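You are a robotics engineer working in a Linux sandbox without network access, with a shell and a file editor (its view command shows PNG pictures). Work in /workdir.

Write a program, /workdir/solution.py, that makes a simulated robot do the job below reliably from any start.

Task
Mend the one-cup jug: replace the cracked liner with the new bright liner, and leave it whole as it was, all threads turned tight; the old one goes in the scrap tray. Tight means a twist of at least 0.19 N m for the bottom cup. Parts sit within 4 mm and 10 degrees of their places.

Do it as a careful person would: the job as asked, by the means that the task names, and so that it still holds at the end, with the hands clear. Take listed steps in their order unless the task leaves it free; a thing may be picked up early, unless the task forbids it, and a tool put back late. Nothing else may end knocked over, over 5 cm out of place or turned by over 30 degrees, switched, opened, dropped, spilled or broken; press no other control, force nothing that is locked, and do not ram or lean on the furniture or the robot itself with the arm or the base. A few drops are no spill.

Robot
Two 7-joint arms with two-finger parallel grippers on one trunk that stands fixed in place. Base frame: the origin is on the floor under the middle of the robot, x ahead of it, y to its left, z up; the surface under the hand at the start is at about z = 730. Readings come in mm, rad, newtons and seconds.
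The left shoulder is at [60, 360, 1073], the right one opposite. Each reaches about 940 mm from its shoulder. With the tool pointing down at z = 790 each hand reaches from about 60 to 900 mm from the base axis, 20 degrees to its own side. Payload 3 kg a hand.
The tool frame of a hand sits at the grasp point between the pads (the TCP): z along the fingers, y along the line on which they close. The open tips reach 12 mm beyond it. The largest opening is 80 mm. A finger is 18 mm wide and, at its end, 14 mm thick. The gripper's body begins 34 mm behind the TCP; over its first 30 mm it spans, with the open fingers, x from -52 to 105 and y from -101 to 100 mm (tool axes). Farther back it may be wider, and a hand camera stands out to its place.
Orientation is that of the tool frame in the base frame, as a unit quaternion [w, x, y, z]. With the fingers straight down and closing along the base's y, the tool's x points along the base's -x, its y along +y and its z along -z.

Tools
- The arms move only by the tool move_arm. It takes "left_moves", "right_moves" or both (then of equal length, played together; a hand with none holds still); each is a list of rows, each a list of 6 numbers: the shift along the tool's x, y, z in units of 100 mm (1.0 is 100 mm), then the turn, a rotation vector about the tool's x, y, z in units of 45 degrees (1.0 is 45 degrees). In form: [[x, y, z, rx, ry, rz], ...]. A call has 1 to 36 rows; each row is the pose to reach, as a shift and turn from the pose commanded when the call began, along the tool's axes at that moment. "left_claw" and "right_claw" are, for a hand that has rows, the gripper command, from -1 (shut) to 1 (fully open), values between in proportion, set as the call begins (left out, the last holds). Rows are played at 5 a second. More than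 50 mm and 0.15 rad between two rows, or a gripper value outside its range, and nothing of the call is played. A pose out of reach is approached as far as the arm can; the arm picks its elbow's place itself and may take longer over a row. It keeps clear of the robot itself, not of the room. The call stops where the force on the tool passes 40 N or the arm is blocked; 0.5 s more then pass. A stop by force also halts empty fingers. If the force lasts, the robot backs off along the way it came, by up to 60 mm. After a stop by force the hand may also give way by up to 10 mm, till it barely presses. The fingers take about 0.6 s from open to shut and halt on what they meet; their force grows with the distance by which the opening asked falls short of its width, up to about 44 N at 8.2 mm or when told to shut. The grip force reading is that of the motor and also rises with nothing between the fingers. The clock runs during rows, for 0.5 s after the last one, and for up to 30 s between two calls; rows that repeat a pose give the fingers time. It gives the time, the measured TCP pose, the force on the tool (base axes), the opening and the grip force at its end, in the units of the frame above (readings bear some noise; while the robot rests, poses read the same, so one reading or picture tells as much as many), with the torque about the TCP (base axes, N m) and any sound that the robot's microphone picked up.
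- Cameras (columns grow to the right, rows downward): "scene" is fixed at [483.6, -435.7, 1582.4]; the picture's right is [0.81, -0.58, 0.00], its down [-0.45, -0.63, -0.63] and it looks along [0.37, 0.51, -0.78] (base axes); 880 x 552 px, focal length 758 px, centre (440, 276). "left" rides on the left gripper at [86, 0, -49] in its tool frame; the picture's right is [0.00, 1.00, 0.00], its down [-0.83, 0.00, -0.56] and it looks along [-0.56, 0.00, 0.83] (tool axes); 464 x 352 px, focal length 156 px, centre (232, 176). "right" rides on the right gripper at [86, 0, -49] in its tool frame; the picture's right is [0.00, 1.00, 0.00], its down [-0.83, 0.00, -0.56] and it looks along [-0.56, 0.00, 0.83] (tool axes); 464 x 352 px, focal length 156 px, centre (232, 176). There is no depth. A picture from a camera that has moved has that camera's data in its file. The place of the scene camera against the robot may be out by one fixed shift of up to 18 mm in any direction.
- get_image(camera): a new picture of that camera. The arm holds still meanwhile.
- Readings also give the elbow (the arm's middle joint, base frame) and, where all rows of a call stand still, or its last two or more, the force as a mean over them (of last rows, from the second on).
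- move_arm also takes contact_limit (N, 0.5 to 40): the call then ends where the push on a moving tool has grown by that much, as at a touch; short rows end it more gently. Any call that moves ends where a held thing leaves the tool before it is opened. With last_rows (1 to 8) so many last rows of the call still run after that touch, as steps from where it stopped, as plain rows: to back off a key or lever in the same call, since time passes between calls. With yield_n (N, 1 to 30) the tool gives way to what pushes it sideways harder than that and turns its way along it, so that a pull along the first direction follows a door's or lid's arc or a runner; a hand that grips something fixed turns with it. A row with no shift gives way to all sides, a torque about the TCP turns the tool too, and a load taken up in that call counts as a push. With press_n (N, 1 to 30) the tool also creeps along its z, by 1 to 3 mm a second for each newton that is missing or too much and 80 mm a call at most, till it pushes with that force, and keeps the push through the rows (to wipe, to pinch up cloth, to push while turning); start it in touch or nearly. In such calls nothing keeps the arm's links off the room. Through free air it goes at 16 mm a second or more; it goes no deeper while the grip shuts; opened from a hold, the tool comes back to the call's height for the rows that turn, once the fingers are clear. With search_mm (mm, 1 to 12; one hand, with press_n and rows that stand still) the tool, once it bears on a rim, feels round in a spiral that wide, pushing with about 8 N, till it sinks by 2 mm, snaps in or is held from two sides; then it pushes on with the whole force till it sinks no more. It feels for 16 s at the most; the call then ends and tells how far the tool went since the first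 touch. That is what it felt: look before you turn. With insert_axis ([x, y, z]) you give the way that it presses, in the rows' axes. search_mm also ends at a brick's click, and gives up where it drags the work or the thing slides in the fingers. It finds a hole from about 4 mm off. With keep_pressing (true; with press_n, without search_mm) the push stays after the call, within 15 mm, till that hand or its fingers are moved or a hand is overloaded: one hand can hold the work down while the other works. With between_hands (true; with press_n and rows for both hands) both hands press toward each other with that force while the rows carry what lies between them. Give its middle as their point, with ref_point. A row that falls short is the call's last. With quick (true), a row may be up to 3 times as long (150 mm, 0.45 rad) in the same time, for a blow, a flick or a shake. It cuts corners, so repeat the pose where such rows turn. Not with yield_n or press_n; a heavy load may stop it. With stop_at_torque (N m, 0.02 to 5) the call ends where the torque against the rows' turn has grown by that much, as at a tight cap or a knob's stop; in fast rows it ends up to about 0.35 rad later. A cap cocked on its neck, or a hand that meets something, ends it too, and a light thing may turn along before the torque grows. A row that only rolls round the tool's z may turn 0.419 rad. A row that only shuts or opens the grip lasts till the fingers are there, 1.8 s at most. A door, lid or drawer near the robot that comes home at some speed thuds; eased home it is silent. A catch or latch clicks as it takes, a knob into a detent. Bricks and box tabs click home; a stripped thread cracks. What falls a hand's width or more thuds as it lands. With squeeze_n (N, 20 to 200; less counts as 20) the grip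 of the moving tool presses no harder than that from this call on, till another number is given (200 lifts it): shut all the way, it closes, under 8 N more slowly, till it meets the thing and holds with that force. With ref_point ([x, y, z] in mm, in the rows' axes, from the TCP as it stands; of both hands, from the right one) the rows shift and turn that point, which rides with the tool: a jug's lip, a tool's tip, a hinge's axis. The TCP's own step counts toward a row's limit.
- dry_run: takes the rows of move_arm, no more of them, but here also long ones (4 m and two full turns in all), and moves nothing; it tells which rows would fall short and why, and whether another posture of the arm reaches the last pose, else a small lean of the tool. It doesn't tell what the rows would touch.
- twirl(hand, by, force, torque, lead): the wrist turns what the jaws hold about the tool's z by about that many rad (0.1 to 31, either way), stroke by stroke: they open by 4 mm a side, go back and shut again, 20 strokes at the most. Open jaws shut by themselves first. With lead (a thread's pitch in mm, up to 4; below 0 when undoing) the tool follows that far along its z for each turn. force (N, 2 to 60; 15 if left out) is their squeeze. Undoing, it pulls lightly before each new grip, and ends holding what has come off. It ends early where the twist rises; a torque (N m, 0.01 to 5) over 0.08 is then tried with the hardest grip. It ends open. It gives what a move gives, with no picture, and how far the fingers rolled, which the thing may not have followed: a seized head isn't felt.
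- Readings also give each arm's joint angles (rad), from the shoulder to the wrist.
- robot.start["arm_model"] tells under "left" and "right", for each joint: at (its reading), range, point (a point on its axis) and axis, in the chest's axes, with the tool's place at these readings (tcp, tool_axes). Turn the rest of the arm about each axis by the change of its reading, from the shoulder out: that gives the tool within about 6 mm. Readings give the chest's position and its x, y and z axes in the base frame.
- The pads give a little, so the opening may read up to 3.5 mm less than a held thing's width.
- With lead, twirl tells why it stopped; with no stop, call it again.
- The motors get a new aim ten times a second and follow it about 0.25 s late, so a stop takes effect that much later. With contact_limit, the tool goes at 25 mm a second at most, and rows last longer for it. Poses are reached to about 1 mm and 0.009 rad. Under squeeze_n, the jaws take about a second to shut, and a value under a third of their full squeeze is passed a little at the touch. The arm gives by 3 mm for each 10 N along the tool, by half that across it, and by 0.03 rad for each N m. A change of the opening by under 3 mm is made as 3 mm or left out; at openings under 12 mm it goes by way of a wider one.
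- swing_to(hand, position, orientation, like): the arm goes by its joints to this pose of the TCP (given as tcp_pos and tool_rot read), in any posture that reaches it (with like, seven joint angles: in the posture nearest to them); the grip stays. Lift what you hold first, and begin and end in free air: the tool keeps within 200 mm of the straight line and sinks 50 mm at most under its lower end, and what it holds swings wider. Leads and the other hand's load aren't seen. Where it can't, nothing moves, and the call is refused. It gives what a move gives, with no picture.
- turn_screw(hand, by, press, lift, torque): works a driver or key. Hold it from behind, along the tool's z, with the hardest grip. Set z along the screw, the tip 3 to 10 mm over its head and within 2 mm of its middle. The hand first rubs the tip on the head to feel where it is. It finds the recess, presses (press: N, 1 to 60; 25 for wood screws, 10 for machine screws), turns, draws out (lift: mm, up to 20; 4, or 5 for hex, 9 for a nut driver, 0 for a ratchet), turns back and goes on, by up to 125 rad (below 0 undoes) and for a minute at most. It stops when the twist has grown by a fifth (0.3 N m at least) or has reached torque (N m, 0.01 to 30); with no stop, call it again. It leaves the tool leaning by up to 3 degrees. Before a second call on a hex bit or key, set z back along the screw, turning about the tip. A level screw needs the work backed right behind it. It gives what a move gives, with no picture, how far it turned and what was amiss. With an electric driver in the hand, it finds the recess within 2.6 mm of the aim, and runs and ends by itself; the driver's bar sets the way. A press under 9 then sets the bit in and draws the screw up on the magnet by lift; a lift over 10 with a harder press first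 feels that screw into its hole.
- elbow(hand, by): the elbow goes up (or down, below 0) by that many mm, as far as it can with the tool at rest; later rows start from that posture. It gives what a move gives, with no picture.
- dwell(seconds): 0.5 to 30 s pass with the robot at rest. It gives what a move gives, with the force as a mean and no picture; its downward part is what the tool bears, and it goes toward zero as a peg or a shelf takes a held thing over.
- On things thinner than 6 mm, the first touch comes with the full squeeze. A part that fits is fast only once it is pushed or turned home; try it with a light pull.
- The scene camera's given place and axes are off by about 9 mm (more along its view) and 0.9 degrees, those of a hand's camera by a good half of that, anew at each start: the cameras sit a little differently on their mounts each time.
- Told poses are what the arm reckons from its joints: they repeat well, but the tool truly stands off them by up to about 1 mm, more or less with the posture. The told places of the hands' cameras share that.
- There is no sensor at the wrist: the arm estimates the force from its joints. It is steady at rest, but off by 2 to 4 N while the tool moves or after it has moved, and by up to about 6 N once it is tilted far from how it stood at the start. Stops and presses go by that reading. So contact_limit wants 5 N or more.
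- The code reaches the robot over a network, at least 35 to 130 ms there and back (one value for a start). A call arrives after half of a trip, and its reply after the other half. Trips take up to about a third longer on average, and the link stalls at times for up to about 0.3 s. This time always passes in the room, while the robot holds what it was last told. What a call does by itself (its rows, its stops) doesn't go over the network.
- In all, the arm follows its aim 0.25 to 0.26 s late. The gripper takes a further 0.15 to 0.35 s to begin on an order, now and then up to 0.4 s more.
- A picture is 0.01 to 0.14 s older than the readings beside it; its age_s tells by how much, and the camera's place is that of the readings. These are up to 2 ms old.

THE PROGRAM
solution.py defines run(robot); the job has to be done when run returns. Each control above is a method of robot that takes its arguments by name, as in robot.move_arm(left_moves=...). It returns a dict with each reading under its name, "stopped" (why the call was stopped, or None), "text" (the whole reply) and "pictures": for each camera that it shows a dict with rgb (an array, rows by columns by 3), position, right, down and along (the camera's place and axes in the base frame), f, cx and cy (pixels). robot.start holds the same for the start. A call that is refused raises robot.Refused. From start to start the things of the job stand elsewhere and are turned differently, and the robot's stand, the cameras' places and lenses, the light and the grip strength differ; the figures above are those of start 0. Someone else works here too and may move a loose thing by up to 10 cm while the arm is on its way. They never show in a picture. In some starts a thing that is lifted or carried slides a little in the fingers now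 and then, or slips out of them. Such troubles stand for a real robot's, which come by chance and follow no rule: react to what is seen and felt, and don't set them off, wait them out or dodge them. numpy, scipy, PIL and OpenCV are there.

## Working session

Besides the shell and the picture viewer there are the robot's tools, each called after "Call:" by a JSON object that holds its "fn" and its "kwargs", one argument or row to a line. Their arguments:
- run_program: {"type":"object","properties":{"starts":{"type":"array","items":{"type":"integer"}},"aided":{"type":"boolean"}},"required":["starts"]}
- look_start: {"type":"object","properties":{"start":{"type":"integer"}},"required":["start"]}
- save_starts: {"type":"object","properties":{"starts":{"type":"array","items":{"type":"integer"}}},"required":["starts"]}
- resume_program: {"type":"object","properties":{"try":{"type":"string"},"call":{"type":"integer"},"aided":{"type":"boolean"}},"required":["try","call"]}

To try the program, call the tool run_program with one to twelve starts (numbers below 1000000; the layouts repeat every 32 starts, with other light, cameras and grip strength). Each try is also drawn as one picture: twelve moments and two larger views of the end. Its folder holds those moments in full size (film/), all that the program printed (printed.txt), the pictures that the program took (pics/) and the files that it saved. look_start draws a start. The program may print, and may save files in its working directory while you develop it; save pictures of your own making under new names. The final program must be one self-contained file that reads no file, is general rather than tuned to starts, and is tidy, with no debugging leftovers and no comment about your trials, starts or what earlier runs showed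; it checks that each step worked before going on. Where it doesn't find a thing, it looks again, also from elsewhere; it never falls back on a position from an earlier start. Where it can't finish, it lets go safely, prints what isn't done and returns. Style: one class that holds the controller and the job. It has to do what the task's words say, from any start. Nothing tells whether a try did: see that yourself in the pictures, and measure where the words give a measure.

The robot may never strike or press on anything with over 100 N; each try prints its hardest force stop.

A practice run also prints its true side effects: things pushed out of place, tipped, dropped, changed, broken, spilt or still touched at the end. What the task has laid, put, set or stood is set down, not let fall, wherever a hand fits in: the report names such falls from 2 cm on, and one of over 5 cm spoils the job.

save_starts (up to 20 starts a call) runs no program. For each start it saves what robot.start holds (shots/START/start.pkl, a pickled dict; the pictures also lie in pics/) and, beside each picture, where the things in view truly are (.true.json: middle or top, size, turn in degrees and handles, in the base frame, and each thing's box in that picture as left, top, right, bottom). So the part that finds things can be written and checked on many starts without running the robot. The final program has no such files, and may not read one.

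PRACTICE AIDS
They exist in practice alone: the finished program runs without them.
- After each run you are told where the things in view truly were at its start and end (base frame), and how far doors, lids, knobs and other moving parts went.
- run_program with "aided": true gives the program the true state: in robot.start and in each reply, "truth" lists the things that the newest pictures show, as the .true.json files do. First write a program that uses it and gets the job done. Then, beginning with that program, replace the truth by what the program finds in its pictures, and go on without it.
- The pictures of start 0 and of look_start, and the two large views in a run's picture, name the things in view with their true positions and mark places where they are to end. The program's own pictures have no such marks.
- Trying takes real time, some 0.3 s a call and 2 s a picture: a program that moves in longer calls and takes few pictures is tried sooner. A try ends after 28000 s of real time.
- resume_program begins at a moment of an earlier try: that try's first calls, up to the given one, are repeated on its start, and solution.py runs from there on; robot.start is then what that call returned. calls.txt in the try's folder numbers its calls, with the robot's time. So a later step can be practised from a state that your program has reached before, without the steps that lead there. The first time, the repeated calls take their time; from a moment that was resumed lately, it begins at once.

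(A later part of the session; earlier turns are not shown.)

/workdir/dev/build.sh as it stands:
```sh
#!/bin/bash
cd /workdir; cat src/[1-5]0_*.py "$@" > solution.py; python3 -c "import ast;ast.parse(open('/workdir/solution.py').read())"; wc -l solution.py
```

```bash
cd /workdir && cat src/40_plan.py
```

```text
    # ---------------------------------------------------------------- planning

    def points(self, name):
        centre, rot = self.things[name]
        return centre + SHAPE[name] @ rot.T

    def load_points(self, hand):
        name, offset, turned = self.load[hand]
        return offset + SHAPE[name] @ turned.T

    @staticmethod
    def hand_points(opening):
        finger = FINGER + min(opening, 80) / 2 * Y
        return np.vstack([finger, finger * [1, -1, 1], PALM])

    @staticmethod
    def footprint(points):
        return ConvexHull(points[:, :2], qhull_options="QJ").equations

    @staticmethod
    def outside(footprint, points):
        """How far points are outside a footprint; below zero within it."""
        return (points[..., :2] @ footprint[:, :2].T + footprint[:, 2]).max(axis=-1)

    def obstacles(self, *without):
        """What stands on the table: footprint, top, and how far in from the footprint's edge it is solid."""
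        solids = [(points + self.jug, np.inf) for points in STAND]
        solids += [(self.points(name) + RING_BERTH * Z * (name == "ring"), 3 if name == "tray" else np.inf)
                   for name in self.things if name not in without]
        solids.append((self.points("tray") * [1, 1, 0] + TRAY_FLOOR * Z, np.inf))
        return [(self.footprint(points), points[:, 2].max(), wall) for points, wall in solids]

    def headroom(self, points, obstacles, gap=4):
        """How far these points have to rise to be clear of the table, the shelf and the obstacles."""
        behind = points[:, 0] - self.jug[0] - SHELF_BEHIND + gap + 2
        tops = np.where(behind > 0, SHELF_TOP + LEAFLET_SLOPE * behind, TABLE)
        for footprint, top, wall in obstacles:
            distance = self.outside(footprint, points)
            tops = np.where((distance < gap) & (distance > -wall - gap), np.maximum(tops, top), tops)
        return max((tops - points[:, 2]).max() + 0.5, 0)

    @staticmethod
    def within(hand, point):
        """The nearest place to a point over which the hand can point straight down."""
        return point + max(apart(point, SHOULDER[hand]) - 783, 0) * unit(at(SHOULDER[hand] - point, 0))

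    def reaches(self, hand, position, rot):
        """Whether the wrist has room to turn and the arm is long enough, at this pose and high above it."""
        wrists = np.array([position, at(position, 1020)]) - 210 * rot[:, 2] - SHOULDER[hand]
        stretch = np.hypot(wrists @ rot[:, 2], norm(wrists @ rot[:, :2], axis=1) - 88)
        return stretch.max() < 714 and abs(self.angles(hand, rot)[2] - MIDDLE_YAW[hand]) < 126

    def first_possible(self, hand, poses):
        """The first of these poses that the arm can come down to, if any."""
        for position, rot in itertools.islice(poses, 30):
            above = at(position, max(self.cruising_height(hand, rot), position[2]))
            rows = self.rows(hand, self.path(hand, above, rot, 60)[::-2][::-1] + [(position, rot)])
            if "fall short" not in self.robot.dry_run(**{hand + "_moves": rows})["text"]:
                return position, rot
        return None

    @staticmethod
    def next_tilt(name, axis):
        """How a part is to be set down: upright, but on its side if it is upside down or ready for the tray."""
        return 90 if axis[2] < -0.7 or name == "old liner" and axis[2] < 0.7 else 0

    @staticmethod
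    def lean_for(axis, tilt):
        """The handier of the two leans at which an axis, given in the tool's frame, has this tilt."""
        angle = np.degrees(np.arctan2(axis[0], -axis[2]))
        return min(wrap(angle + np.array([-tilt, tilt])), key=lambda lean: abs(lean - 13))

    def plan_grip(self, hand, name, firm=False, without=None):
        """The plainest clear pose in which to take a part so that it can be set down as it should be.

        A firm grip uses little of the part's slack. The thing named by `without` does not count as an obstacle.
        """
        part, (centre, rot), obstacles = PART[name], self.things[name], self.obstacles(name, without)
        axis, options = rot[:, 2], []
        fingers = np.vstack([self.hand_points(part.width + gap) for gap in (0, 20)])
        tilt, lying = self.next_tilt(name, axis), abs(axis[2]) < 0.985
        point = centre + part.along * (Z * (axis[2] < -0.7) if tilt else axis)
        yaws = heading(axis) + np.array([0, 180]) if lying else range(0, 360, 15)
        rolls = (-20, -10, 0, 10, 20) if lying else [0]
        slides = [slide for slide in range(-90, 46, 15) if abs((point - centre) @ axis + slide) < 50]
        for yaw, lean, roll, slide in itertools.product(yaws, range(-32, 61, 4), rolls,
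                                                        slides if lying and "liner" in name else [0]):
            grip = turn(axis, roll) @ tool(yaw, lean)
            depth = max(part.depth, ((point + slide * axis - self.points(name)) @ grip[:, 2]).max() - 31)
            position = point + slide * axis - depth * grip[:, 2]
            if self.reaches(hand, position, grip):
                rise = self.headroom(position + fingers @ grip.T, obstacles)
                awkward = max(abs(self.lean_for(axis @ grip, tilt) - 13) - 41, 0)
                if depth - part.depth + rise <= part.slack * (0.35 if firm else 1):
                    cost = 40 * awkward + 10 * (rise + abs(roll) + abs(slide)) + 6 * abs(lean) + abs(wrap(yaw))
                    options.append((cost, position + rise * Z, grip))
        return self.first_possible(hand, (option[1:] for option in sorted(options, key=lambda option: option[0])))

    def resting(self, hand, spot, rot, opening, obstacles):
        """Where the tool is when its load rests on a spot, and how much higher the obstacles hold it."""
        body = self.load_points(hand) @ rot.T
        position = spot - at(rot @ self.load[hand][1], body[:, 2].min())
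        return position, self.headroom(position + np.vstack([body, self.hand_points(opening) @ rot.T]), obstacles)

    def plan_parking(self, hand, near, tilt, covered):
        """The nearest pose in which the load can be set down on the table, well away from other things."""
        name, _, turned = self.load[hand]
        opening, obstacles, ideal = PART[name].width + 20, self.obstacles(), self.lean_for(turned[:, 2], tilt)
        lean = next((lean for lean in np.arange(ideal, 13, 2 * np.sign(13 - ideal) or 1)
                     if self.resting(hand, at(near, TABLE), tool(0, lean), opening, [])[1] < 5), 13)
        room = 40 + np.ptp(self.load_points(hand) @ tool(0, lean).T, axis=0)[:2].max() / 2
        spots = self.jug + grid(range(-300, -60, 15), range(-330, 331, 15), [TABLE])
        free = self.outside(self.footprint(self.points("tray")), spots) > room + 60
        for footprint, _, _ in obstacles:
            free &= self.outside(footprint, spots) > room
        options = sorted(((spot, yaw) for spot in spots[free] for yaw in range(0, 360, 30)
                          if all(apart(spot, place) > 40 for place in covered)),
                         key=lambda option: apart(option[0], near) + 1.5 * abs(wrap(option[1])))
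        poses = ((*self.resting(hand, spot, tool(yaw, lean), opening + 16, obstacles), tool(yaw, lean))
                 for spot, yaw in options)
        return self.first_possible(hand, ((position + rise * Z, rot) for position, rise, rot in poses
                                          if rise < 5 and self.reaches(hand, position, rot)))

    def plan_scrapping(self, hand):
        """The pose in which the liner comes closest to the tray's floor; the hand rolls to keep off the shelf."""
        (centre, turned), obstacles, options = self.things["tray"], self.obstacles(), []
        for flip, skew, roll, across in itertools.product((0, 180), (-10, 0, 10), range(-35, 36, 5), range(-16, 17, 4)):
            rot = tool(heading(turned[:, 0]) + flip + skew, self.lean_for(self.load[hand][2][:, 2], 90), roll)
            spot = at(centre + across * turned[:, 1], TRAY_FLOOR)
            position, rise = self.resting(hand, spot, rot, PART["old liner"].width + 8, obstacles)
            if rise < 40 and self.reaches(hand, position, rot):
                options.append((8 * rise + abs(roll) + abs(across) + abs(skew), position + rise * Z, rot))
        return self.first_possible(hand, (option[1:] for option in sorted(options, key=lambda option: option[0])))

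    def plan_seating(self, hand, aim):
        """The pose in which the load is on its seat, or as near it as the fingers can follow."""
        name, offset, turned = self.load[hand]
        fingers, obstacles, poses = self.hand_points(PART[name].width + 14), self.obstacles(), []
        for yaw in sorted(range(-180, 180, 15), key=abs):
            rot = tool(yaw, self.lean_for(turned[:, 2], 0))
            position = at(aim, PART[name].seat) - rot @ offset
            rise = self.headroom(position + fingers @ rot.T, obstacles)
            if rise < 15:
                poses.append((position + rise * Z, rot))
        return self.first_possible(hand, poses)
```

```bash
cd /workdir && cat src/50_job.py
```

```text
    # ---------------------------------------------------------------- handling

    def make_room(self, name):
        """Sets farther away a loose part that keeps the hands from this one."""
        centre, others = self.things[name][0], PART.keys() & self.things.keys() - {name}
        for other in sorted(others, key=lambda other: apart(self.things[other][0], centre)):
            if not self.on_jug(other) and any(self.plan_grip(hand, name, without=other) for hand in OTHER):
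                near = centre + 200 * unit(at(self.things[other][0] - centre, 0))
                return self.park(*self.pick(other, insist=False), near)
        raise Setback(f"no hand can get at the {name}")

    def pick(self, name, hand="left", insist=True):
        """Takes a part with this hand, or with the other if this one cannot. Gives the hand and the tilt to aim for."""
        part = PART[name]
        for _ in range(5):
            plans = ((one, self.plan_grip(one, name, firm)) for firm in (True, False) for one in (hand, OTHER[hand]))
            taker, plan = next((option for option in plans if option[1]), (None, None))
            if not plan and insist:
                self.make_room(name)
                continue
            if not plan:
                break
            (position, rot), expected, top = plan, self.things[name][0], self.points(name)[:, 2].max()
            hover = max(top + 38 - 100 * min(rot[2, 0], 0), position[2] + 26)  # higher where the lean lowers the camera
            self.travel(taker, at(position, hover), rot, part.width + 20)
            if self.confirm(taker, name):
                return self.take(taker, name, position + self.things[name][0] - expected, rot)
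        raise Setback(f"the {name} cannot be taken")

    def take(self, hand, name, position, rot):
        centre, turned = self.things[name]
        self.move(hand, at(position, self.points(name)[:, 2].max() + 26), rot)
        if self.lower(hand, position, rot, 2.5, step=5) > 2.5:
            raise Setback(f"something is in the way to the {name}")
        if not self.grip(hand, name):
            self.move(hand, position + 1.5 * Z, rot)
            if not self.grip(hand, name):
                raise Setback(f"the fingers did not close on the {name}")
        del self.things[name]
        self.tumbled.pop(name, None)
        self.load[hand] = name, (centre - self.pose(hand)[0]) @ rot * [1, 0, 1], rot.T @ turned
        return hand, self.next_tilt(name, turned[:, 2])

    def release(self, hand, opening):
        """Opens the fingers and lifts them off the part."""
        name = self.load[hand][0]
        self.unload(hand)
        self.jaws(hand, opening)
        if name == "cup":  # its shoulder can catch on a pad, and comes free as the pad slides past
            self.feel(hand, at(self.pose(hand)[0], self.points(name)[:, 2].max() - 32), self.pose(hand)[1])
        self.move(hand, at(self.pose(hand)[0], self.points(name)[:, 2].max() + 38))

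    def set_down(self, hand, position, rot, opening):
        self.move(hand, position + 20 * Z, rot)
        if self.lower(hand, position - 4 * Z, rot, 7) > 20:
            raise Setback(f"the {self.load[hand][0]} met something on its way down")
        self.release(hand, opening)

    def park(self, hand, tilt=0, near=None):
        """Sets the load down on bare table in front of the stand."""
        name, covered = self.load[hand][0], []
        near = self.jug + [-150, PART[name].aside, 0] if near is None else near
        for _ in range(8):
            plan = self.plan_parking(hand, near, tilt, covered)
            if not plan:
                break
            position, rot = plan
            self.travel(hand, at(position, self.cruising_height(hand, rot)), rot)
            spot, held = at(position + rot @ self.load[hand][1], TABLE), rot @ self.load[hand][1]
            view, radius = self.gauge(hand), PART[name].width / 2 + 15
            bare = self.coloured("table", self.colours(view, spot + lathe((0, radius), (0, radius / 2)))).mean()
            if bare < 0.85 and rot[2, 2] < -0.9 and len(covered) < 3:  # else the hand or its load hides the table
                covered.append(spot)
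                continue
            self.set_down(hand, position + at((0, 0), (held - rot @ self.load[hand][1])[2]), rot, PART[name].width + 20)
            centre, turned = self.things[name]
            if turned[2, 2] > 0.995:
                self.things[name] = at(centre, TABLE - SHAPE[name][:, 2].min()), UPRIGHT
            else:
                self.tumbled[name] = []
                self.locate(name)
            return
        raise Setback(f"there is no room to set the {name} down")

    def hand_over(self):
        """Passes the liner that hangs from the left hand to the right hand, which takes it by the middle."""
        name, offset, turned = self.load["left"]
        rot, side = tool(0, self.lean_for(turned[:, 2], 0)), turn(X, 90) @ tool(90)
        middle = at(BETWEEN_ARMS, 990)
        self.travel("left", middle - rot @ offset, rot)
        self.move("right", middle - 140 * Y, side, opening=80)
        try:
            self.move("right", middle, side)
            self.play("left", np.zeros((1, 6)))
            if not self.grip("right", name):
                raise Setback("the right hand did not get the liner")
        except Setback:
            self.move("right", middle - 140 * Y, side)
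            raise
        del self.load["left"]
        self.load["right"] = name, np.zeros(3), side.T @ rot @ turned
        self.jaws("left", 70)
        self.move("left", self.pose("left")[0] + 50 * Z)
        self.withdraw("left")

    def seat(self, hand):
        """Lowers the load onto its seat, feeling round for the way in where it bears on an edge."""
        name = self.load[hand][0]
        aim = self.things[PART[name].over][0] if PART[name].over else self.jug
        plan = self.plan_seating(hand, aim)
        if plan:
            self.travel(hand, at(plan[0], self.cruising_height(hand, plan[1])), plan[1])
            self.gauge(hand)
            plan = self.plan_seating(hand, aim)
        if not plan:
            raise Setback(f"the {name} cannot be brought over the jug as it is held")
        position, rot = plan
        # The liner and the cup go into or over the loose ring first, and then draw it to the jug's axis.
        centred = position + at(self.jug - aim, 0)
        stages = {"ring": [(position - Z, 22)],
                  "new liner": [(position + 25 * Z, 3), (centred, 3)],
                  "cap": [(position - 3 * Z, 7.5)],
                  "pad": [(position - 3 * Z, 10.5)],
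                  "cup": [(position + 8 * Z, 3), (centred - 3 * Z, 8)]}[name]
        for target, allowance in stages:
            self.feel(hand, at(target, self.pose(hand)[0][2]), rot)
            for offset in np.vstack([np.zeros((2, 3)), circle(1.3, 6), circle(2.6, 8)]):
                if offset.any():
                    self.move(hand, at(target + offset, self.pose(hand)[0][2]), rot)
                if self.feel(hand, target + offset, rot) < allowance:
                    break
                self.move(hand, self.pose(hand)[0] + 5 * Z, rot)
            else:
                raise Setback(f"the {name} does not go onto its seat")
        self.release(hand, PART[name].width + 14)
        self.things[name] = at(self.things[name][0], PART[name].seat), UPRIGHT

    def stroke(self, degrees, step=20, squeeze=30, **options):
        """Turns the cup along its thread, from a new grip. Tells how many degrees the wrist got."""
        def wrist():
            return np.degrees(self.state["left_joint angles"][6] - middle)

        middle = np.mean(self.robot.start["arm_model"]["left"]["range"][6])
        self.roll(wrist() - np.sign(degrees) * 138)
        height = self.things["cup"][0][2]
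        self.move("left", at(self.jug, height + PART["cup"].along), tool(self.angles("left", self.pose("left")[1])[2]))
        if not self.grip("left", "cup", squeeze):
            raise Setback("the fingers did not close on the cup")
        begin = wrist()
        try:
            self.roll(degrees, step, PITCH, **options)
        finally:
            self.jaws("left", 80)
        turned = begin - wrist()
        self.things["cup"] = at(self.jug, np.clip(height - PITCH * turned / 360, CUP_TIGHT, PART["cup"].seat)), UPRIGHT
        return turned

    def cup_height(self):
        """The height of the cup's middle on the jug, as seen from two sides."""
        views = []
        for yaw in (self.angles("left", self.pose("left")[1])[2], MIDDLE_YAW["left"]):
            self.move("left", at(self.jug, 965), tool(yaw))
            views.append(self.look("left"))
        agreement, centre, _ = self.fit("cup", views, at(self.jug, 888), UPRIGHT, (3, 3, 6))
        if agreement < 0.45 or apart(centre, self.jug) > 4:
            raise Setback("the cup does not sit on the jug")
        self.things["cup"] = at(self.jug, np.clip(centre[2], CUP_TIGHT, PART["cup"].seat)), UPRIGHT
        return centre[2]

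    # ---------------------------------------------------------------- the job

    def on_jug(self, name):
        centre = self.things[name][0]
        return apart(centre, self.jug) < 40 and centre[2] > PART[name].seat - 15

    def find_jug(self):
        self.locate("cup", near=BETWEEN_ARMS + [220, 120, 0])
        self.calibrate("left", "cup", CUP_TIGHT)
        self.jug = at(self.things["cup"][0], 0)
        for name in ("pad", "cap", "ring", "old liner"):
            self.things[name] = at(self.jug, PART[name].seat), UPRIGHT

    def find_tray(self):
        self.locate("tray", near=self.jug + [-60, -220, 0])
        self.calibrate("right", "tray", TABLE - SHAPE["tray"][:, 2].min())

    def find_liner(self):
        self.locate("new liner", near=self.jug + [-80, 140, 0])

    def unscrew(self):
        self.travel("left", at(self.jug, 965), tool(), 80)
        for strokes in (5, 2):
            for _ in range(strokes):
                self.stroke(-258)
            if self.cup_height() > PART["cup"].seat - 2:
                self.things["cup"] = at(self.jug, PART["cup"].seat), UPRIGHT
                return
        raise Setback("the cup does not come loose")

    def take_off(self, name):
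        if not self.on_jug(name):
            return
        hand, tilt = self.pick(name)
        if name == "cup":
            position = self.pose(hand)[0]
            self.move(hand, position + 50 * Z)
            if self.coloured("ring", self.colours(self.look(hand), self.points("ring"))).mean() < 0.1:
                self.move(hand, position)
                self.release(hand, 80)
                self.unscrew()
                raise Setback("the jug came along with the cup")
        self.park(hand, tilt)

    def scrap(self):
        name = "old liner"
        for _ in range(4):
            hand, tilt = self.pick(name, "left" if self.things[name][1][2, 2] > 0.7 else "right")
            if hand == "left" and tilt == 0:
                self.hand_over()
            if "right" in self.load and (hand == "left" or tilt):
                break
            self.park(hand, tilt, BETWEEN_ARMS)
        else:
            raise Setback("the old liner cannot be brought to the tray")
        for _ in range(4):
            plan = self.plan_scrapping("right")
            if not plan:
                raise Setback("the hand does not fit into the tray")
            self.travel("right", at(plan[0], self.cruising_height("right", plan[1])), plan[1])
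            expected = self.things["tray"][0]
            try:
                if self.confirm("right", "tray", least=0.2) and apart(self.things["tray"][0], expected) < 3:
                    break
            except Setback:
                self.locate("tray")
        self.set_down("right", *plan, PART[name].width + 8)
        self.tumbled[name] = []
        self.locate(name)
        if self.outside(self.footprint(self.points("tray")), self.points(name)).max() > 10:
            raise Setback("the old liner is not in the tray")
        del self.things[name], self.tumbled[name]

    def refit(self, name):
        """Brings a part to its seat; one that has fallen over or is held askew is first stood on the table."""
        if name == "new liner" and not self.on_jug(name):
            self.locate(name)
        for _ in range(7):
            hand, tilt = self.pick(name)
            axis = self.load[hand][2][:, 2]
            if hand == "left" and axis[2] < -0.9 and (self.pose(hand)[1] @ axis)[2] > 0.97:
                return self.seat(hand)
            self.park(hand, tilt, None if hand == "left" else BETWEEN_ARMS)
        raise Setback(f"the {name} cannot be stood up")

    def seated(self, name):
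        """Looks whether a part is on its seat."""
        self.things[name] = at(self.jug, PART[name].seat), UPRIGHT
        self.tumbled.pop(name, None)
        view_from = at(self.jug, max(self.points(name)[:, 2].max(), 884) + 38)
        if norm(self.pose("left")[0] - view_from) < 40:
            self.move("left", view_from, tool(), 80)
        else:
            self.travel("left", view_from, tool(), 80)
        with contextlib.suppress(Setback):
            if self.confirm("left", name, least=0.35) and apart(self.things[name][0], self.jug) < 4.5:
                return True
        self.tumbled[name] = []
        return False

    def assemble(self):
        """Puts the parts back in their order; each has to be seen on its seat before the next one comes."""
        while True:
            if self.fitted and not self.seated(ASSEMBLY[self.fitted - 1]):
                self.fitted -= 1
                raise Setback(f"the {ASSEMBLY[self.fitted]} is not on its seat")
            if self.fitted == len(ASSEMBLY):
                return
            name = ASSEMBLY[self.fitted]
            if name != "ring" or name in self.tumbled:
                self.refit(name)
            self.fitted += 1

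    def tighten(self):
        """Runs the cup down its thread, then turns on slowly until it has held the twist twice."""
        self.travel("left", at(self.jug, 965), tool(), 80)
        for _ in range(8):
            if (self.stroke(276, 11, 20, stop_at_torque=0.8 * TIGHT_TWIST) < 230
                    and sum(self.stroke(60, 2, 20, stop_at_torque=TIGHT_TWIST) < 8 for _ in range(3)) >= 2):
                break
        else:
            raise Setback("the cup does not come tight")
        # The jug has turned with the cup until its handle met the stand; this turns it back.
        if self.grip("left", "cup"):
            self.roll(-28, 5)
        self.jaws("left", 80)
        if self.cup_height() > CUP_TIGHT + 2:
            self.unscrew()
            raise Setback("the cup is cocked on its thread")

    def recover(self):
        """Sets down what the hands hold and looks where the loose things are now."""
        for hand in list(self.load):
            name, _, turned = self.load[hand]
            self.park(hand, self.next_tilt(name, self.pose(hand)[1] @ turned[:, 2]))
            self.tumbled[name] = []
        for name in sorted(self.things, key=lambda name: name not in self.tumbled):
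            if name in self.tumbled and self.on_jug(name) and self.seated(name):
                continue
            if name in self.tumbled or name == "tray" or self.jug is not None and not self.on_jug(name):
                self.locate(name)

    def attempt(self, step, *arguments):
        for again in itertools.count():
            try:
                if again:
                    self.recover()
                return step(*arguments)
            except (Setback, self.robot.Refused) as trouble:
                self.setbacks += 1
                if self.setbacks > 12:
                    raise GiveUp(trouble) from trouble
                print(f"Setback: {trouble}.")

    def leave(self):
        """Sets down whatever is still held and takes both hands clear."""
        for hand in OTHER:
            try:
                if hand in self.load:
                    self.park(hand)
                self.withdraw(hand)
            except (Setback, GiveUp, self.robot.Refused) as trouble:
                print(f"The {hand} hand is not clear: {trouble}.")

    def mend(self):
        steps = [("find the jug", self.find_jug), ("find the tray", self.find_tray),
                 ("unscrew the cup", self.unscrew), ("find the new liner", self.find_liner),
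                 *((f"take off the {name}", self.take_off, name) for name in ("cup", "pad", "cap")),
                 ("lay the old liner in the tray", self.scrap), ("put the jug together", self.assemble),
                 ("tighten the cup", self.tighten)]
        try:
            while steps:
                self.attempt(*steps[0][1:])
                del steps[0]
            print("The jug is mended.")
        except Exception as trouble:  # whatever ends the job, the hands still have to let go safely
            print(f"Stopped: {trouble}. Not done: {', '.join(step[0] for step in steps)}.")
        self.leave()


def run(robot):
    JugMender(robot).mend()
```

```bash
cd /workdir && ls runs | tail -30; ls runs/060_start93 runs/060_start93/film; tail -40 runs/060_start93/printed.txt; cat dev/drop.py
```

```text
058_start218
058_start219
058_start220
058_start221
058_start222
058_start223
059_start224
059_start225
059_start226
059_start227
059_start228
059_start229
059_start230
059_start231
059_start236
059_start237
059_start241
059_start255
060_start64
060_start66
060_start68
060_start69
060_start73
060_start78
060_start81
060_start82
060_start84
060_start87
060_start90
060_start93
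runs/060_start93:
calls.txt
db.pkl
film
film.png
log.txt
pics
printed.txt
solution.py

runs/060_start93/film:
00_0s.png
01_16s.png
02_35s.png
03_62s.png
04_78s.png
05_96s.png
06_115s.png
07_137s.png
08_164s.png
09_206s.png
10_243s.png
11_277s.png
plan [('cap', 'take_off', 'left', 'over')]
Setback: the cap slipped out of the fingers.
Stopped: the cap is nowhere to be seen. Not done: take off the cap, lay the old liner in the tray, put the jug together, tighten the cup.
rel yaw 182.0
# test harness: lets go of chosen parts in mid-carry
import os
_move = Spy.move
def dropping(s, hand, position, rot=None, opening=None):
    if not hasattr(s, "drops"):
        seed = int(abs(s.robot.start["left_tcp_pos"][0] * 10)) + SALT; s.rng = np.random.default_rng(seed); s.setbacks = SETBACKS
        s.drops = list(PLANS[nth() % len(PLANS)]); print("plan", s.drops)
    if hand in s.load:
        p = s.pose(hand)[0]; key = (s.load[hand][0], s.stack[0].split()[0], hand, "up" if position[2] - p[2] > 15 and apart(p, position) < 5 else "over" if apart(p, position) > 60 else "")
        if key in s.drops:
            s.drops.remove(key); _move(s, hand, p + s.rng.uniform(0.6 if key[3] == "up" else 0.1, 1.0) * (position - p))
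            s.say("DROP", key, s.pose(hand)[0])
            for claw in (1, -1): s.state = s.robot.move_arm(**{hand + "_moves": [[0] * 6] * 3, hand + "_claw": claw})
            s.play(hand, np.zeros((1, 6)))
    return _move(s, hand, position, rot, opening)
Spy.move = dropping
def nth():
    for k in range(999):
        try: os.mkdir(f"/workdir/dev/ctr/{k}"); return k
        except FileExistsError: pass
        except OSError: return int(np.random.randint(999))
SALT, SETBACKS = 0, 5
L, R, A, T = "left", "right", "assemble", "take_off"
PLANS = [[("new liner", A, L, "over")], [("old liner", "scrap", R, "over")], [("cup", A, L, "over")], [("cap", A, L, "over")], [("new liner", A, L, "over")],
         [("old liner", "scrap", L, "up"), ("cap", A, L, "up")], [("cup", T, L, "up"), ("pad", A, L, "up")], [("pad", T, L, "up"), ("cup", A, L, "up")], [("cap", T, L, "up"), ("new liner", A, L, "up")],
         [("pad", T, L, "over")], [("cap", T, L, "over")], [("new liner", A, L, "over")]]
PLANS = [["ring"], [("old liner", "scrap", R, "over")], [("pad", T, L, "over")], [("cap", T, L, "up"), ("pad", A, L, "over")], [("cap", T, L, "over")], [("new liner", A, L, "over")],
         [("cup", A, L, "over")], [("old liner", "scrap", L, "over")], [("cap", A, L, "over")], [("pad", A, L, "over")], [("cup", T, L, "over")], ["ring"]]
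_assemble = Spy.assemble
def assemble(s):
    if "ring" in s.drops:
        s.drops.remove("ring"); s.say("DROP ring"); s.stack.append("harness"); s.park(*s.pick("ring")); s.stack.pop(); s.things["ring"] = at(s.jug, 867.5), UPRIGHT
    return _assemble(s)
Spy.assemble = assemble
SALT = 7
PLANS = [[("cup", A, L, "up")], [("cup", T, L, "up")], [("cup", A, L, "over")], [("cap", T, L, "over")], [("cap", A, L, "up")], [("pad", A, L, "over")],
         [("new liner", A, L, "up")], [("new liner", A, L, "over")], [("old liner", "scrap", L, "up")], [("old liner", "scrap", R, "over")], [("pad", T, L, "up")], [("cap", A, L, "over")]]
```

View /workdir/runs/060_start93/film.png

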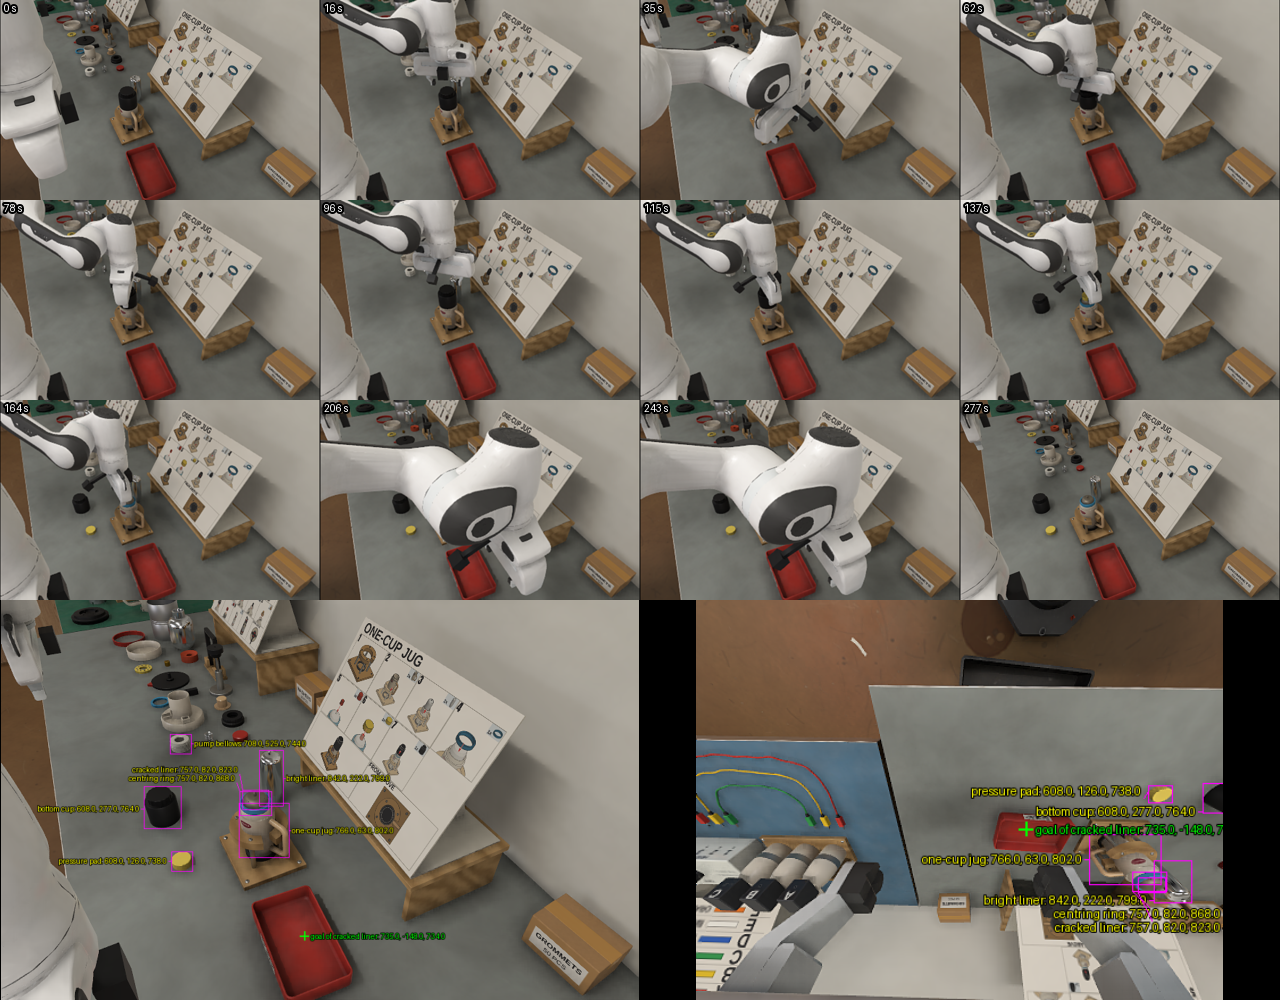

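```bash
cd /workdir && cat dev/pm.py; ls runs/060_start93/pics | head -30; python3 dev/pm.py 060_start93 3 1 23 24 25 26 27 28
```

```text
import sys,cv2,numpy as np,glob
# pm.py run cols scale n n n ...
run,cols,sc=sys.argv[1],int(sys.argv[2]),float(sys.argv[3]); ims=[]
for n in sys.argv[4:]:
    f=glob.glob(f'runs/{run}/pics/{int(n):03d}_*.png')[0]; im=cv2.resize(cv2.imread(f),None,fx=sc,fy=sc,interpolation=cv2.INTER_AREA if sc<1 else cv2.INTER_CUBIC); cv2.putText(im,n,(4,14),0,0.5,(0,255,255)); ims.append(im)
while len(ims)%cols: ims.append(ims[0]*0)
cv2.imwrite('/tmp/m.png',np.vstack([np.hstack(ims[i:i+cols]) for i in range(0,len(ims),cols)]))
000_left.json
000_left.png
000_right.json
000_right.png
000_scene.json
000_scene.png
003_left.json
003_left.png
006_left.json
006_left.png
008_left.json
008_left.png
011_left.json
011_left.png
013_left.json
013_left.png
016_left.json
016_left.png
020_right.json
020_right.png
022_right.json
022_right.png
024_right.json
024_right.png
027_right.json
027_right.png
029_right.json
029_right.png
032_right.json
032_right.pngTraceback (most recent call last):
  File "/workdir/dev/pm.py", line 5, in <module>
    f=glob.glob(f'runs/{run}/pics/{int(n):03d}_*.png')[0]; im=cv2.resize(cv2.imread(f),None,fx=sc,fy=sc,interpolation=cv2.INTER_AREA if sc<1 else cv2.INTER_CUBIC); cv2.putText(im,n,(4,14),0,0.5,(0,255,255)); ims.append(im)
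      ~~~~~~~~~~~~~~~~~~~~~~~~~~~~~~~~~~~~~~~~~~~~~~~~^^^
IndexError: list index out of range
```

```bash
cd /workdir && ls runs/060_start93/pics/*.png | sed 's/.*\///' | tr '\n' ' '; sed -n 100,118p runs/060_start93/calls.txt | cut -c1-220; python3 dev/pm.py 060_start93 3 1 112 114 116 118 120 124
```

```text
000_left.png 000_right.png 000_scene.png 003_left.png 006_left.png 008_left.png 011_left.png 013_left.png 016_left.png 020_right.png 022_right.png 024_right.png 027_right.png 029_right.png 032_right.png 071_left.png 073_left.png 076_left.png 078_left.png 080_left.png 082_left.png 086_left.png 092_left.png 096_left.png 107_left.png 115_left.png 125_left.png 137_left.png 139_left.png 142_left.png 144_left.png 146_left.png 148_left.png 150_left.png 153_left.png 155_left.png 157_left.png 159_left.png 161_left.png 163_left.png 166_left.png 168_left.png 170_left.png 172_left.png 176_right.png 178_right.png 181_left.png 183_left.png 185_left.png 188_left.png 191_right.png 193_right.png 196_left.png 198_left.png 201_left.png 203_left.png 205_left.png 207_left.png 211_right.png 213_right.png 216_left.png 218_left.png 221_right.png 223_right.png 227_left.png 229_left.png 232_right.png 234_right.png 237_left.png 239_left.png 243_right.png 245_right.png 100 154.8 s move_arm
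101 154.8 s get_image
102 155.8 s move_arm
103 157.8 s move_arm
104 159.9 s move_arm
105 160.0 s dry_run
106 161.2 s move_arm
107 162.3 s move_arm
108 164.3 s move_arm
109 168.0 s move_arm
110 168.8 s move_arm
111 169.9 s move_arm
112 170.0 s get_image
113 171.6 s move_arm
114 171.6 s get_image
115 173.0 s move_arm
116 173.1 s get_image
117 174.6 s move_arm
118 174.7 s get_imageTraceback (most recent call last):
  File "/workdir/dev/pm.py", line 5, in <module>
    f=glob.glob(f'runs/{run}/pics/{int(n):03d}_*.png')[0]; im=cv2.resize(cv2.imread(f),None,fx=sc,fy=sc,interpolation=cv2.INTER_AREA if sc<1 else cv2.INTER_CUBIC); cv2.putText(im,n,(4,14),0,0.5,(0,255,255)); ims.append(im)
      ~~~~~~~~~~~~~~~~~~~~~~~~~~~~~~~~~~~~~~~~~~~~~~~~^^^
IndexError: list index out of range
```

```bash
cd /workdir && python3 dev/pm.py 060_start93 3 1 137 139 142 144 146 150 153 157 161
```

```text
(no output)
```

View /tmp/m.png

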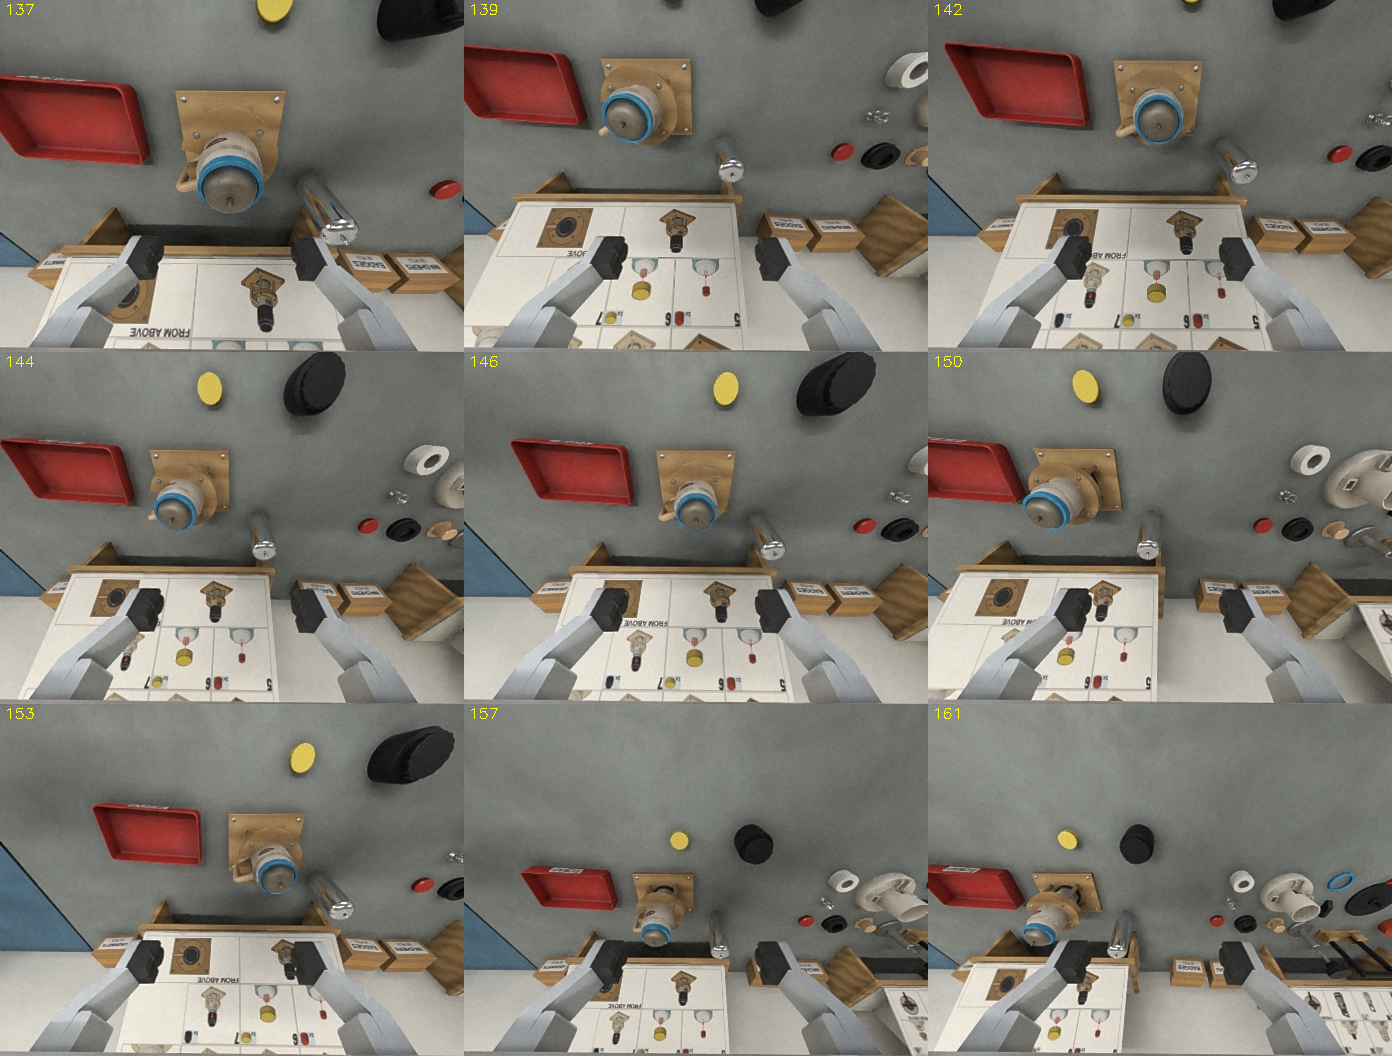

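```bash
cd /workdir && dev/build.sh && grep -nE "truth|open\(|pickle|imwrite|Spy|TODO|debug" solution.py; awk 'length>120' solution.py | wc -l; python3 -m pyflakes solution.py 2>/dev/null; cp solution.py dev/final_061.py; md5sum solution.py
```

```text
1064 solution.py
0
d31283917471f18a862e763d8c851c48  solution.py
```

Call:
{"fn": "run_program", "kwargs": {
  "starts": [300,301,302,303,304,305,306,307,308,309,310,311],
  "aided": false
}}

```text
start 300: the program ran to its end; ended at 545 s after 390 calls; force stops 0; side effects: none; picture: runs/061_start300/film.png
truly, at the start (base frame, mm): one-cup jug middle [758.0, 59.0, 802.0], turned -90.0 degrees; bright liner middle [861.0, -9.0, 799.0], turned 165.0 degrees; bottom cup middle [758.0, 80.0, 885.0], turned -90.0 degrees; scrap top [620.0, -156.0, 734.0], turned -72.0 degrees; scrap tray middle [620.0, -156.0, 747.0], turned -72.0 degrees
truly, at the end (base frame, mm): one-cup jug middle [759.0, 59.0, 802.0], turned -90.0 degrees; bottom cup middle [759.0, 79.0, 885.0], turned -88.0 degrees; cracked liner middle [623.0, -156.0, 757.0], turned 17.0 degrees; scrap top [620.0, -156.0, 734.0], turned -72.0 degrees; scrap tray middle [620.0, -156.0, 747.0], turned -72.0 degrees; pump bellows middle [708.0, 525.0, 744.0], turned -90.0 degrees
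Setback: the new liner slipped out of the fingers.
Setback: the new liner slipped out of the fingers.
The jug is mended.

start 301: the program ran to its end; ended at 430 s after 268 calls; force stops 0; side effects: none; picture: runs/061_start301/film.png
truly, at the start (base frame, mm): one-cup jug middle [808.0, 110.0, 802.0], turned -90.0 degrees; bright liner middle [769.0, 236.0, 799.0], turned 156.0 degrees; bottom cup middle [808.0, 130.0, 885.0], turned -90.0 degrees; scrap top [742.0, -104.0, 734.0], turned -59.0 degrees; scrap tray middle [742.0, -104.0, 747.0], turned -59.0 degrees
truly, at the end (base frame, mm): one-cup jug middle [808.0, 108.0, 802.0], turned -89.0 degrees; bottom cup middle [808.0, 129.0, 885.0], turned -85.0 degrees; cracked liner middle [751.0, -96.0, 758.0], turned 31.0 degrees; scrap top [742.0, -104.0, 734.0], turned -59.0 degrees
The jug is mended.

start 302: the program ran to its end; ended at 453 s after 302 calls; force stops 0; side effects: none; picture: runs/061_start302/film.png
truly, at the start (base frame, mm): one-cup jug middle [758.0, 60.0, 802.0], turned -90.0 degrees; bright liner middle [841.0, 102.0, 799.0], turned -19.0 degrees; bottom cup middle [758.0, 80.0, 885.0], turned -90.0 degrees; scrap top [720.0, -193.0, 734.0], turned -74.0 degrees; scrap tray middle [720.0, -193.0, 747.0], turned -74.0 degrees
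truly, at the end (base frame, mm): one-cup jug middle [758.0, 60.0, 802.0], turned -90.0 degrees; bottom cup middle [758.0, 80.0, 885.0], turned -88.0 degrees; cracked liner middle [718.0, -193.0, 758.0], turned 16.0 degrees; scrap top [720.0, -193.0, 734.0], turned -74.0 degrees; scrap tray middle [720.0, -193.0, 747.0], turned -74.0 degrees
Setback: the old liner slipped out of the fingers.
The jug is mended.

start 303: the program ran to its end; ended at 428 s after 268 calls; force stops 0; side effects: none; picture: runs/061_start303/film.png
truly, at the start (base frame, mm): one-cup jug middle [708.0, 109.0, 802.0], turned -90.0 degrees; bright liner middle [710.0, 287.0, 799.0], turned 34.0 degrees; bottom cup middle [708.0, 130.0, 885.0], turned -90.0 degrees; scrap top [724.0, -102.0, 734.0], turned -122.0 degrees; scrap tray middle [724.0, -102.0, 747.0], turned -122.0 degrees; pump bellows middle [658.0, 575.0, 744.0], turned -90.0 degrees; pump spring middle [733.0, 570.0, 743.0], turned -90.0 degrees
truly, at the end (base frame, mm): one-cup jug middle [709.0, 109.0, 802.0], turned -90.0 degrees; bottom cup middle [709.0, 130.0, 885.0], turned -88.0 degrees; cracked liner middle [747.0, -118.0, 757.0], turned -32.0 degrees; scrap top [724.0, -102.0, 734.0], turned -122.0 degrees; pump bellows middle [658.0, 575.0, 744.0], turned -90.0 degrees
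The jug is mended.

start 304: the program ran to its end; ended at 436 s after 270 calls; force stops 0; side effects: none; picture: runs/061_start304/film.png
truly, at the start (base frame, mm): one-cup jug middle [808.0, 109.0, 802.0], turned -90.0 degrees; bright liner middle [906.0, 241.0, 799.0], turned 45.0 degrees; bottom cup middle [808.0, 130.0, 885.0], turned -90.0 degrees; scrap top [773.0, -68.0, 734.0], turned -87.0 degrees; scrap tray middle [773.0, -68.0, 747.0], turned -87.0 degrees
truly, at the end (base frame, mm): one-cup jug middle [809.0, 108.0, 802.0], turned -90.0 degrees; bottom cup middle [809.0, 129.0, 885.0], turned -88.0 degrees; cracked liner middle [765.0, -68.0, 758.0], turned 2.0 degrees; scrap top [773.0, -68.0, 734.0], turned -87.0 degrees
The jug is mended.

start 305: the program ran to its end; ended at 423 s after 267 calls; force stops 0; side effects: none; picture: runs/061_start305/film.png
truly, at the start (base frame, mm): one-cup jug middle [808.0, 110.0, 802.0], turned -90.0 degrees; bright liner middle [803.0, 286.0, 799.0], turned -153.0 degrees; bottom cup middle [808.0, 130.0, 885.0], turned -90.0 degrees; scrap top [675.0, -114.0, 734.0], turned -101.0 degrees; scrap tray middle [675.0, -114.0, 747.0], turned -101.0 degrees
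truly, at the end (base frame, mm): one-cup jug middle [809.0, 109.0, 802.0], turned -90.0 degrees; bottom cup middle [809.0, 129.0, 885.0], turned -89.0 degrees; cracked liner middle [669.0, -112.0, 758.0], turned -10.0 degrees; scrap top [675.0, -114.0, 734.0], turned -101.0 degrees; scrap tray middle [675.0, -114.0, 747.0], turned -101.0 degrees
The jug is mended.

start 306: the program ran to its end; ended at 449 s after 272 calls; force stops 0; side effects: none; picture: runs/061_start306/film.png
truly, at the start (base frame, mm): one-cup jug middle [758.0, 10.0, 802.0], turned -90.0 degrees; bright liner middle [683.0, 279.0, 799.0], turned 158.0 degrees; bottom cup middle [758.0, 30.0, 885.0], turned -90.0 degrees; scrap top [736.0, -201.0, 734.0], turned -64.0 degrees; scrap tray middle [736.0, -201.0, 747.0], turned -64.0 degrees
truly, at the end (base frame, mm): one-cup jug middle [758.0, 9.0, 802.0], turned -89.0 degrees; bottom cup middle [758.0, 30.0, 885.0], turned -87.0 degrees; cracked liner middle [729.0, -203.0, 758.0], turned 24.0 degrees; scrap top [736.0, -201.0, 734.0], turned -64.0 degrees; pump bellows middle [708.0, 475.0, 744.0], turned -90.0 degrees; scrap tray middle [736.0, -201.0, 747.0], turned -64.0 degrees
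The jug is mended.

start 307: the program ran to its end; ended at 420 s after 270 calls; force stops 0; side effects: none; picture: runs/061_start307/film.png
truly, at the start (base frame, mm): one-cup jug middle [708.0, 10.0, 802.0], turned -90.0 degrees; bright liner middle [791.0, 33.0, 799.0], turned -41.0 degrees; bottom cup middle [708.0, 30.0, 885.0], turned -90.0 degrees; scrap top [585.0, -232.0, 734.0], turned -95.0 degrees; scrap tray middle [585.0, -232.0, 747.0], turned -95.0 degrees; pump bellows middle [658.0, 475.0, 744.0], turned -90.0 degrees; pump spring middle [733.0, 470.0, 743.0], turned -90.0 degrees
truly, at the end (base frame, mm): one-cup jug middle [708.0, 8.0, 802.0], turned -90.0 degrees; bottom cup middle [708.0, 29.0, 885.0], turned -88.0 degrees; cracked liner middle [579.0, -233.0, 758.0], turned -5.0 degrees; scrap top [585.0, -232.0, 734.0], turned -95.0 degrees; scrap tray middle [585.0, -232.0, 747.0], turned -95.0 degrees; pump bellows middle [658.0, 475.0, 744.0], turned -90.0 degrees; pump spring middle [733.0, 470.0, 743.0], turned -90.0 degrees
The jug is mended.

start 308: the program ran to its end; ended at 447 s after 271 calls; force stops 0; side effects: none; picture: runs/061_start308/film.png
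truly, at the start (base frame, mm): one-cup jug middle [758.0, 160.0, 802.0], turned -90.0 degrees; bright liner middle [746.0, 385.0, 799.0], turned -6.0 degrees; bottom cup middle [758.0, 180.0, 885.0], turned -90.0 degrees; scrap top [721.0, -20.0, 734.0], turned -100.0 degrees; scrap tray middle [721.0, -20.0, 747.0], turned -100.0 degrees; leaflet middle [1019.0, 128.0, 973.0], turned -89.0 degrees; pump bellows middle [708.0, 625.0, 744.0], turned -90.0 degrees
truly, at the end (base frame, mm): one-cup jug middle [758.0, 158.0, 802.0], turned -89.0 degrees; bottom cup middle [758.0, 179.0, 885.0], turned -86.0 degrees; cracked liner middle [727.0, -20.0, 757.0], turned -10.0 degrees; scrap top [721.0, -20.0, 734.0], turned -100.0 degrees
The jug is mended.

start 309: the program ran to its end; ended at 466 s after 296 calls; force stops 0; side effects: none; picture: runs/061_start309/film.png
truly, at the start (base frame, mm): one-cup jug middle [708.0, 9.0, 802.0], turned -90.0 degrees; bright liner middle [748.0, 255.0, 799.0], turned -93.0 degrees; bottom cup middle [708.0, 30.0, 885.0], turned -90.0 degrees; scrap top [597.0, -185.0, 734.0], turned -92.0 degrees; scrap tray middle [597.0, -185.0, 747.0], turned -92.0 degrees
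truly, at the end (base frame, mm): one-cup jug middle [708.0, 9.0, 802.0], turned -90.0 degrees; bottom cup middle [708.0, 30.0, 885.0], turned -88.0 degrees; cracked liner middle [600.0, -186.0, 758.0], turned -1.0 degrees; scrap top [597.0, -185.0, 734.0], turned -92.0 degrees; scrap tray middle [597.0, -185.0, 747.0], turned -92.0 degrees
Setback: the cap is not where it was.
The jug is mended.

start 310: the program ran to its end; ended at 449 s after 272 calls; force stops 0; side effects: none; picture: runs/061_start310/film.png
truly, at the start (base frame, mm): one-cup jug middle [708.0, 110.0, 802.0], turned -90.0 degrees; bright liner middle [743.0, 412.0, 799.0], turned 122.0 degrees; bottom cup middle [708.0, 130.0, 885.0], turned -90.0 degrees; scrap top [691.0, -89.0, 734.0], turned -122.0 degrees
truly, at the end (base frame, mm): one-cup jug middle [709.0, 109.0, 802.0], turned -90.0 degrees; bottom cup middle [709.0, 129.0, 885.0], turned -88.0 degrees; cracked liner middle [692.0, -88.0, 758.0], turned -32.0 degrees; scrap top [691.0, -89.0, 734.0], turned -122.0 degrees; pump bellows middle [658.0, 575.0, 744.0], turned -90.0 degrees
The jug is mended.

start 311: the program ran to its end; ended at 437 s after 271 calls; force stops 0; side effects: none; picture: runs/061_start311/film.png
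truly, at the start (base frame, mm): one-cup jug middle [708.0, 10.0, 802.0], turned -90.0 degrees; bright liner middle [732.0, 171.0, 799.0], turned -24.0 degrees; bottom cup middle [708.0, 30.0, 885.0], turned -90.0 degrees; scrap top [662.0, -166.0, 734.0], turned -95.0 degrees; scrap tray middle [662.0, -166.0, 747.0], turned -95.0 degrees; pump bellows middle [658.0, 475.0, 744.0], turned -90.0 degrees
truly, at the end (base frame, mm): one-cup jug middle [709.0, 8.0, 802.0], turned -90.0 degrees; bottom cup middle [708.0, 29.0, 885.0], turned -86.0 degrees; cracked liner middle [662.0, -165.0, 758.0], turned -6.0 degrees; scrap top [662.0, -166.0, 734.0], turned -95.0 degrees; scrap tray middle [662.0, -166.0, 747.0], turned -95.0 degrees
The jug is mended.
```

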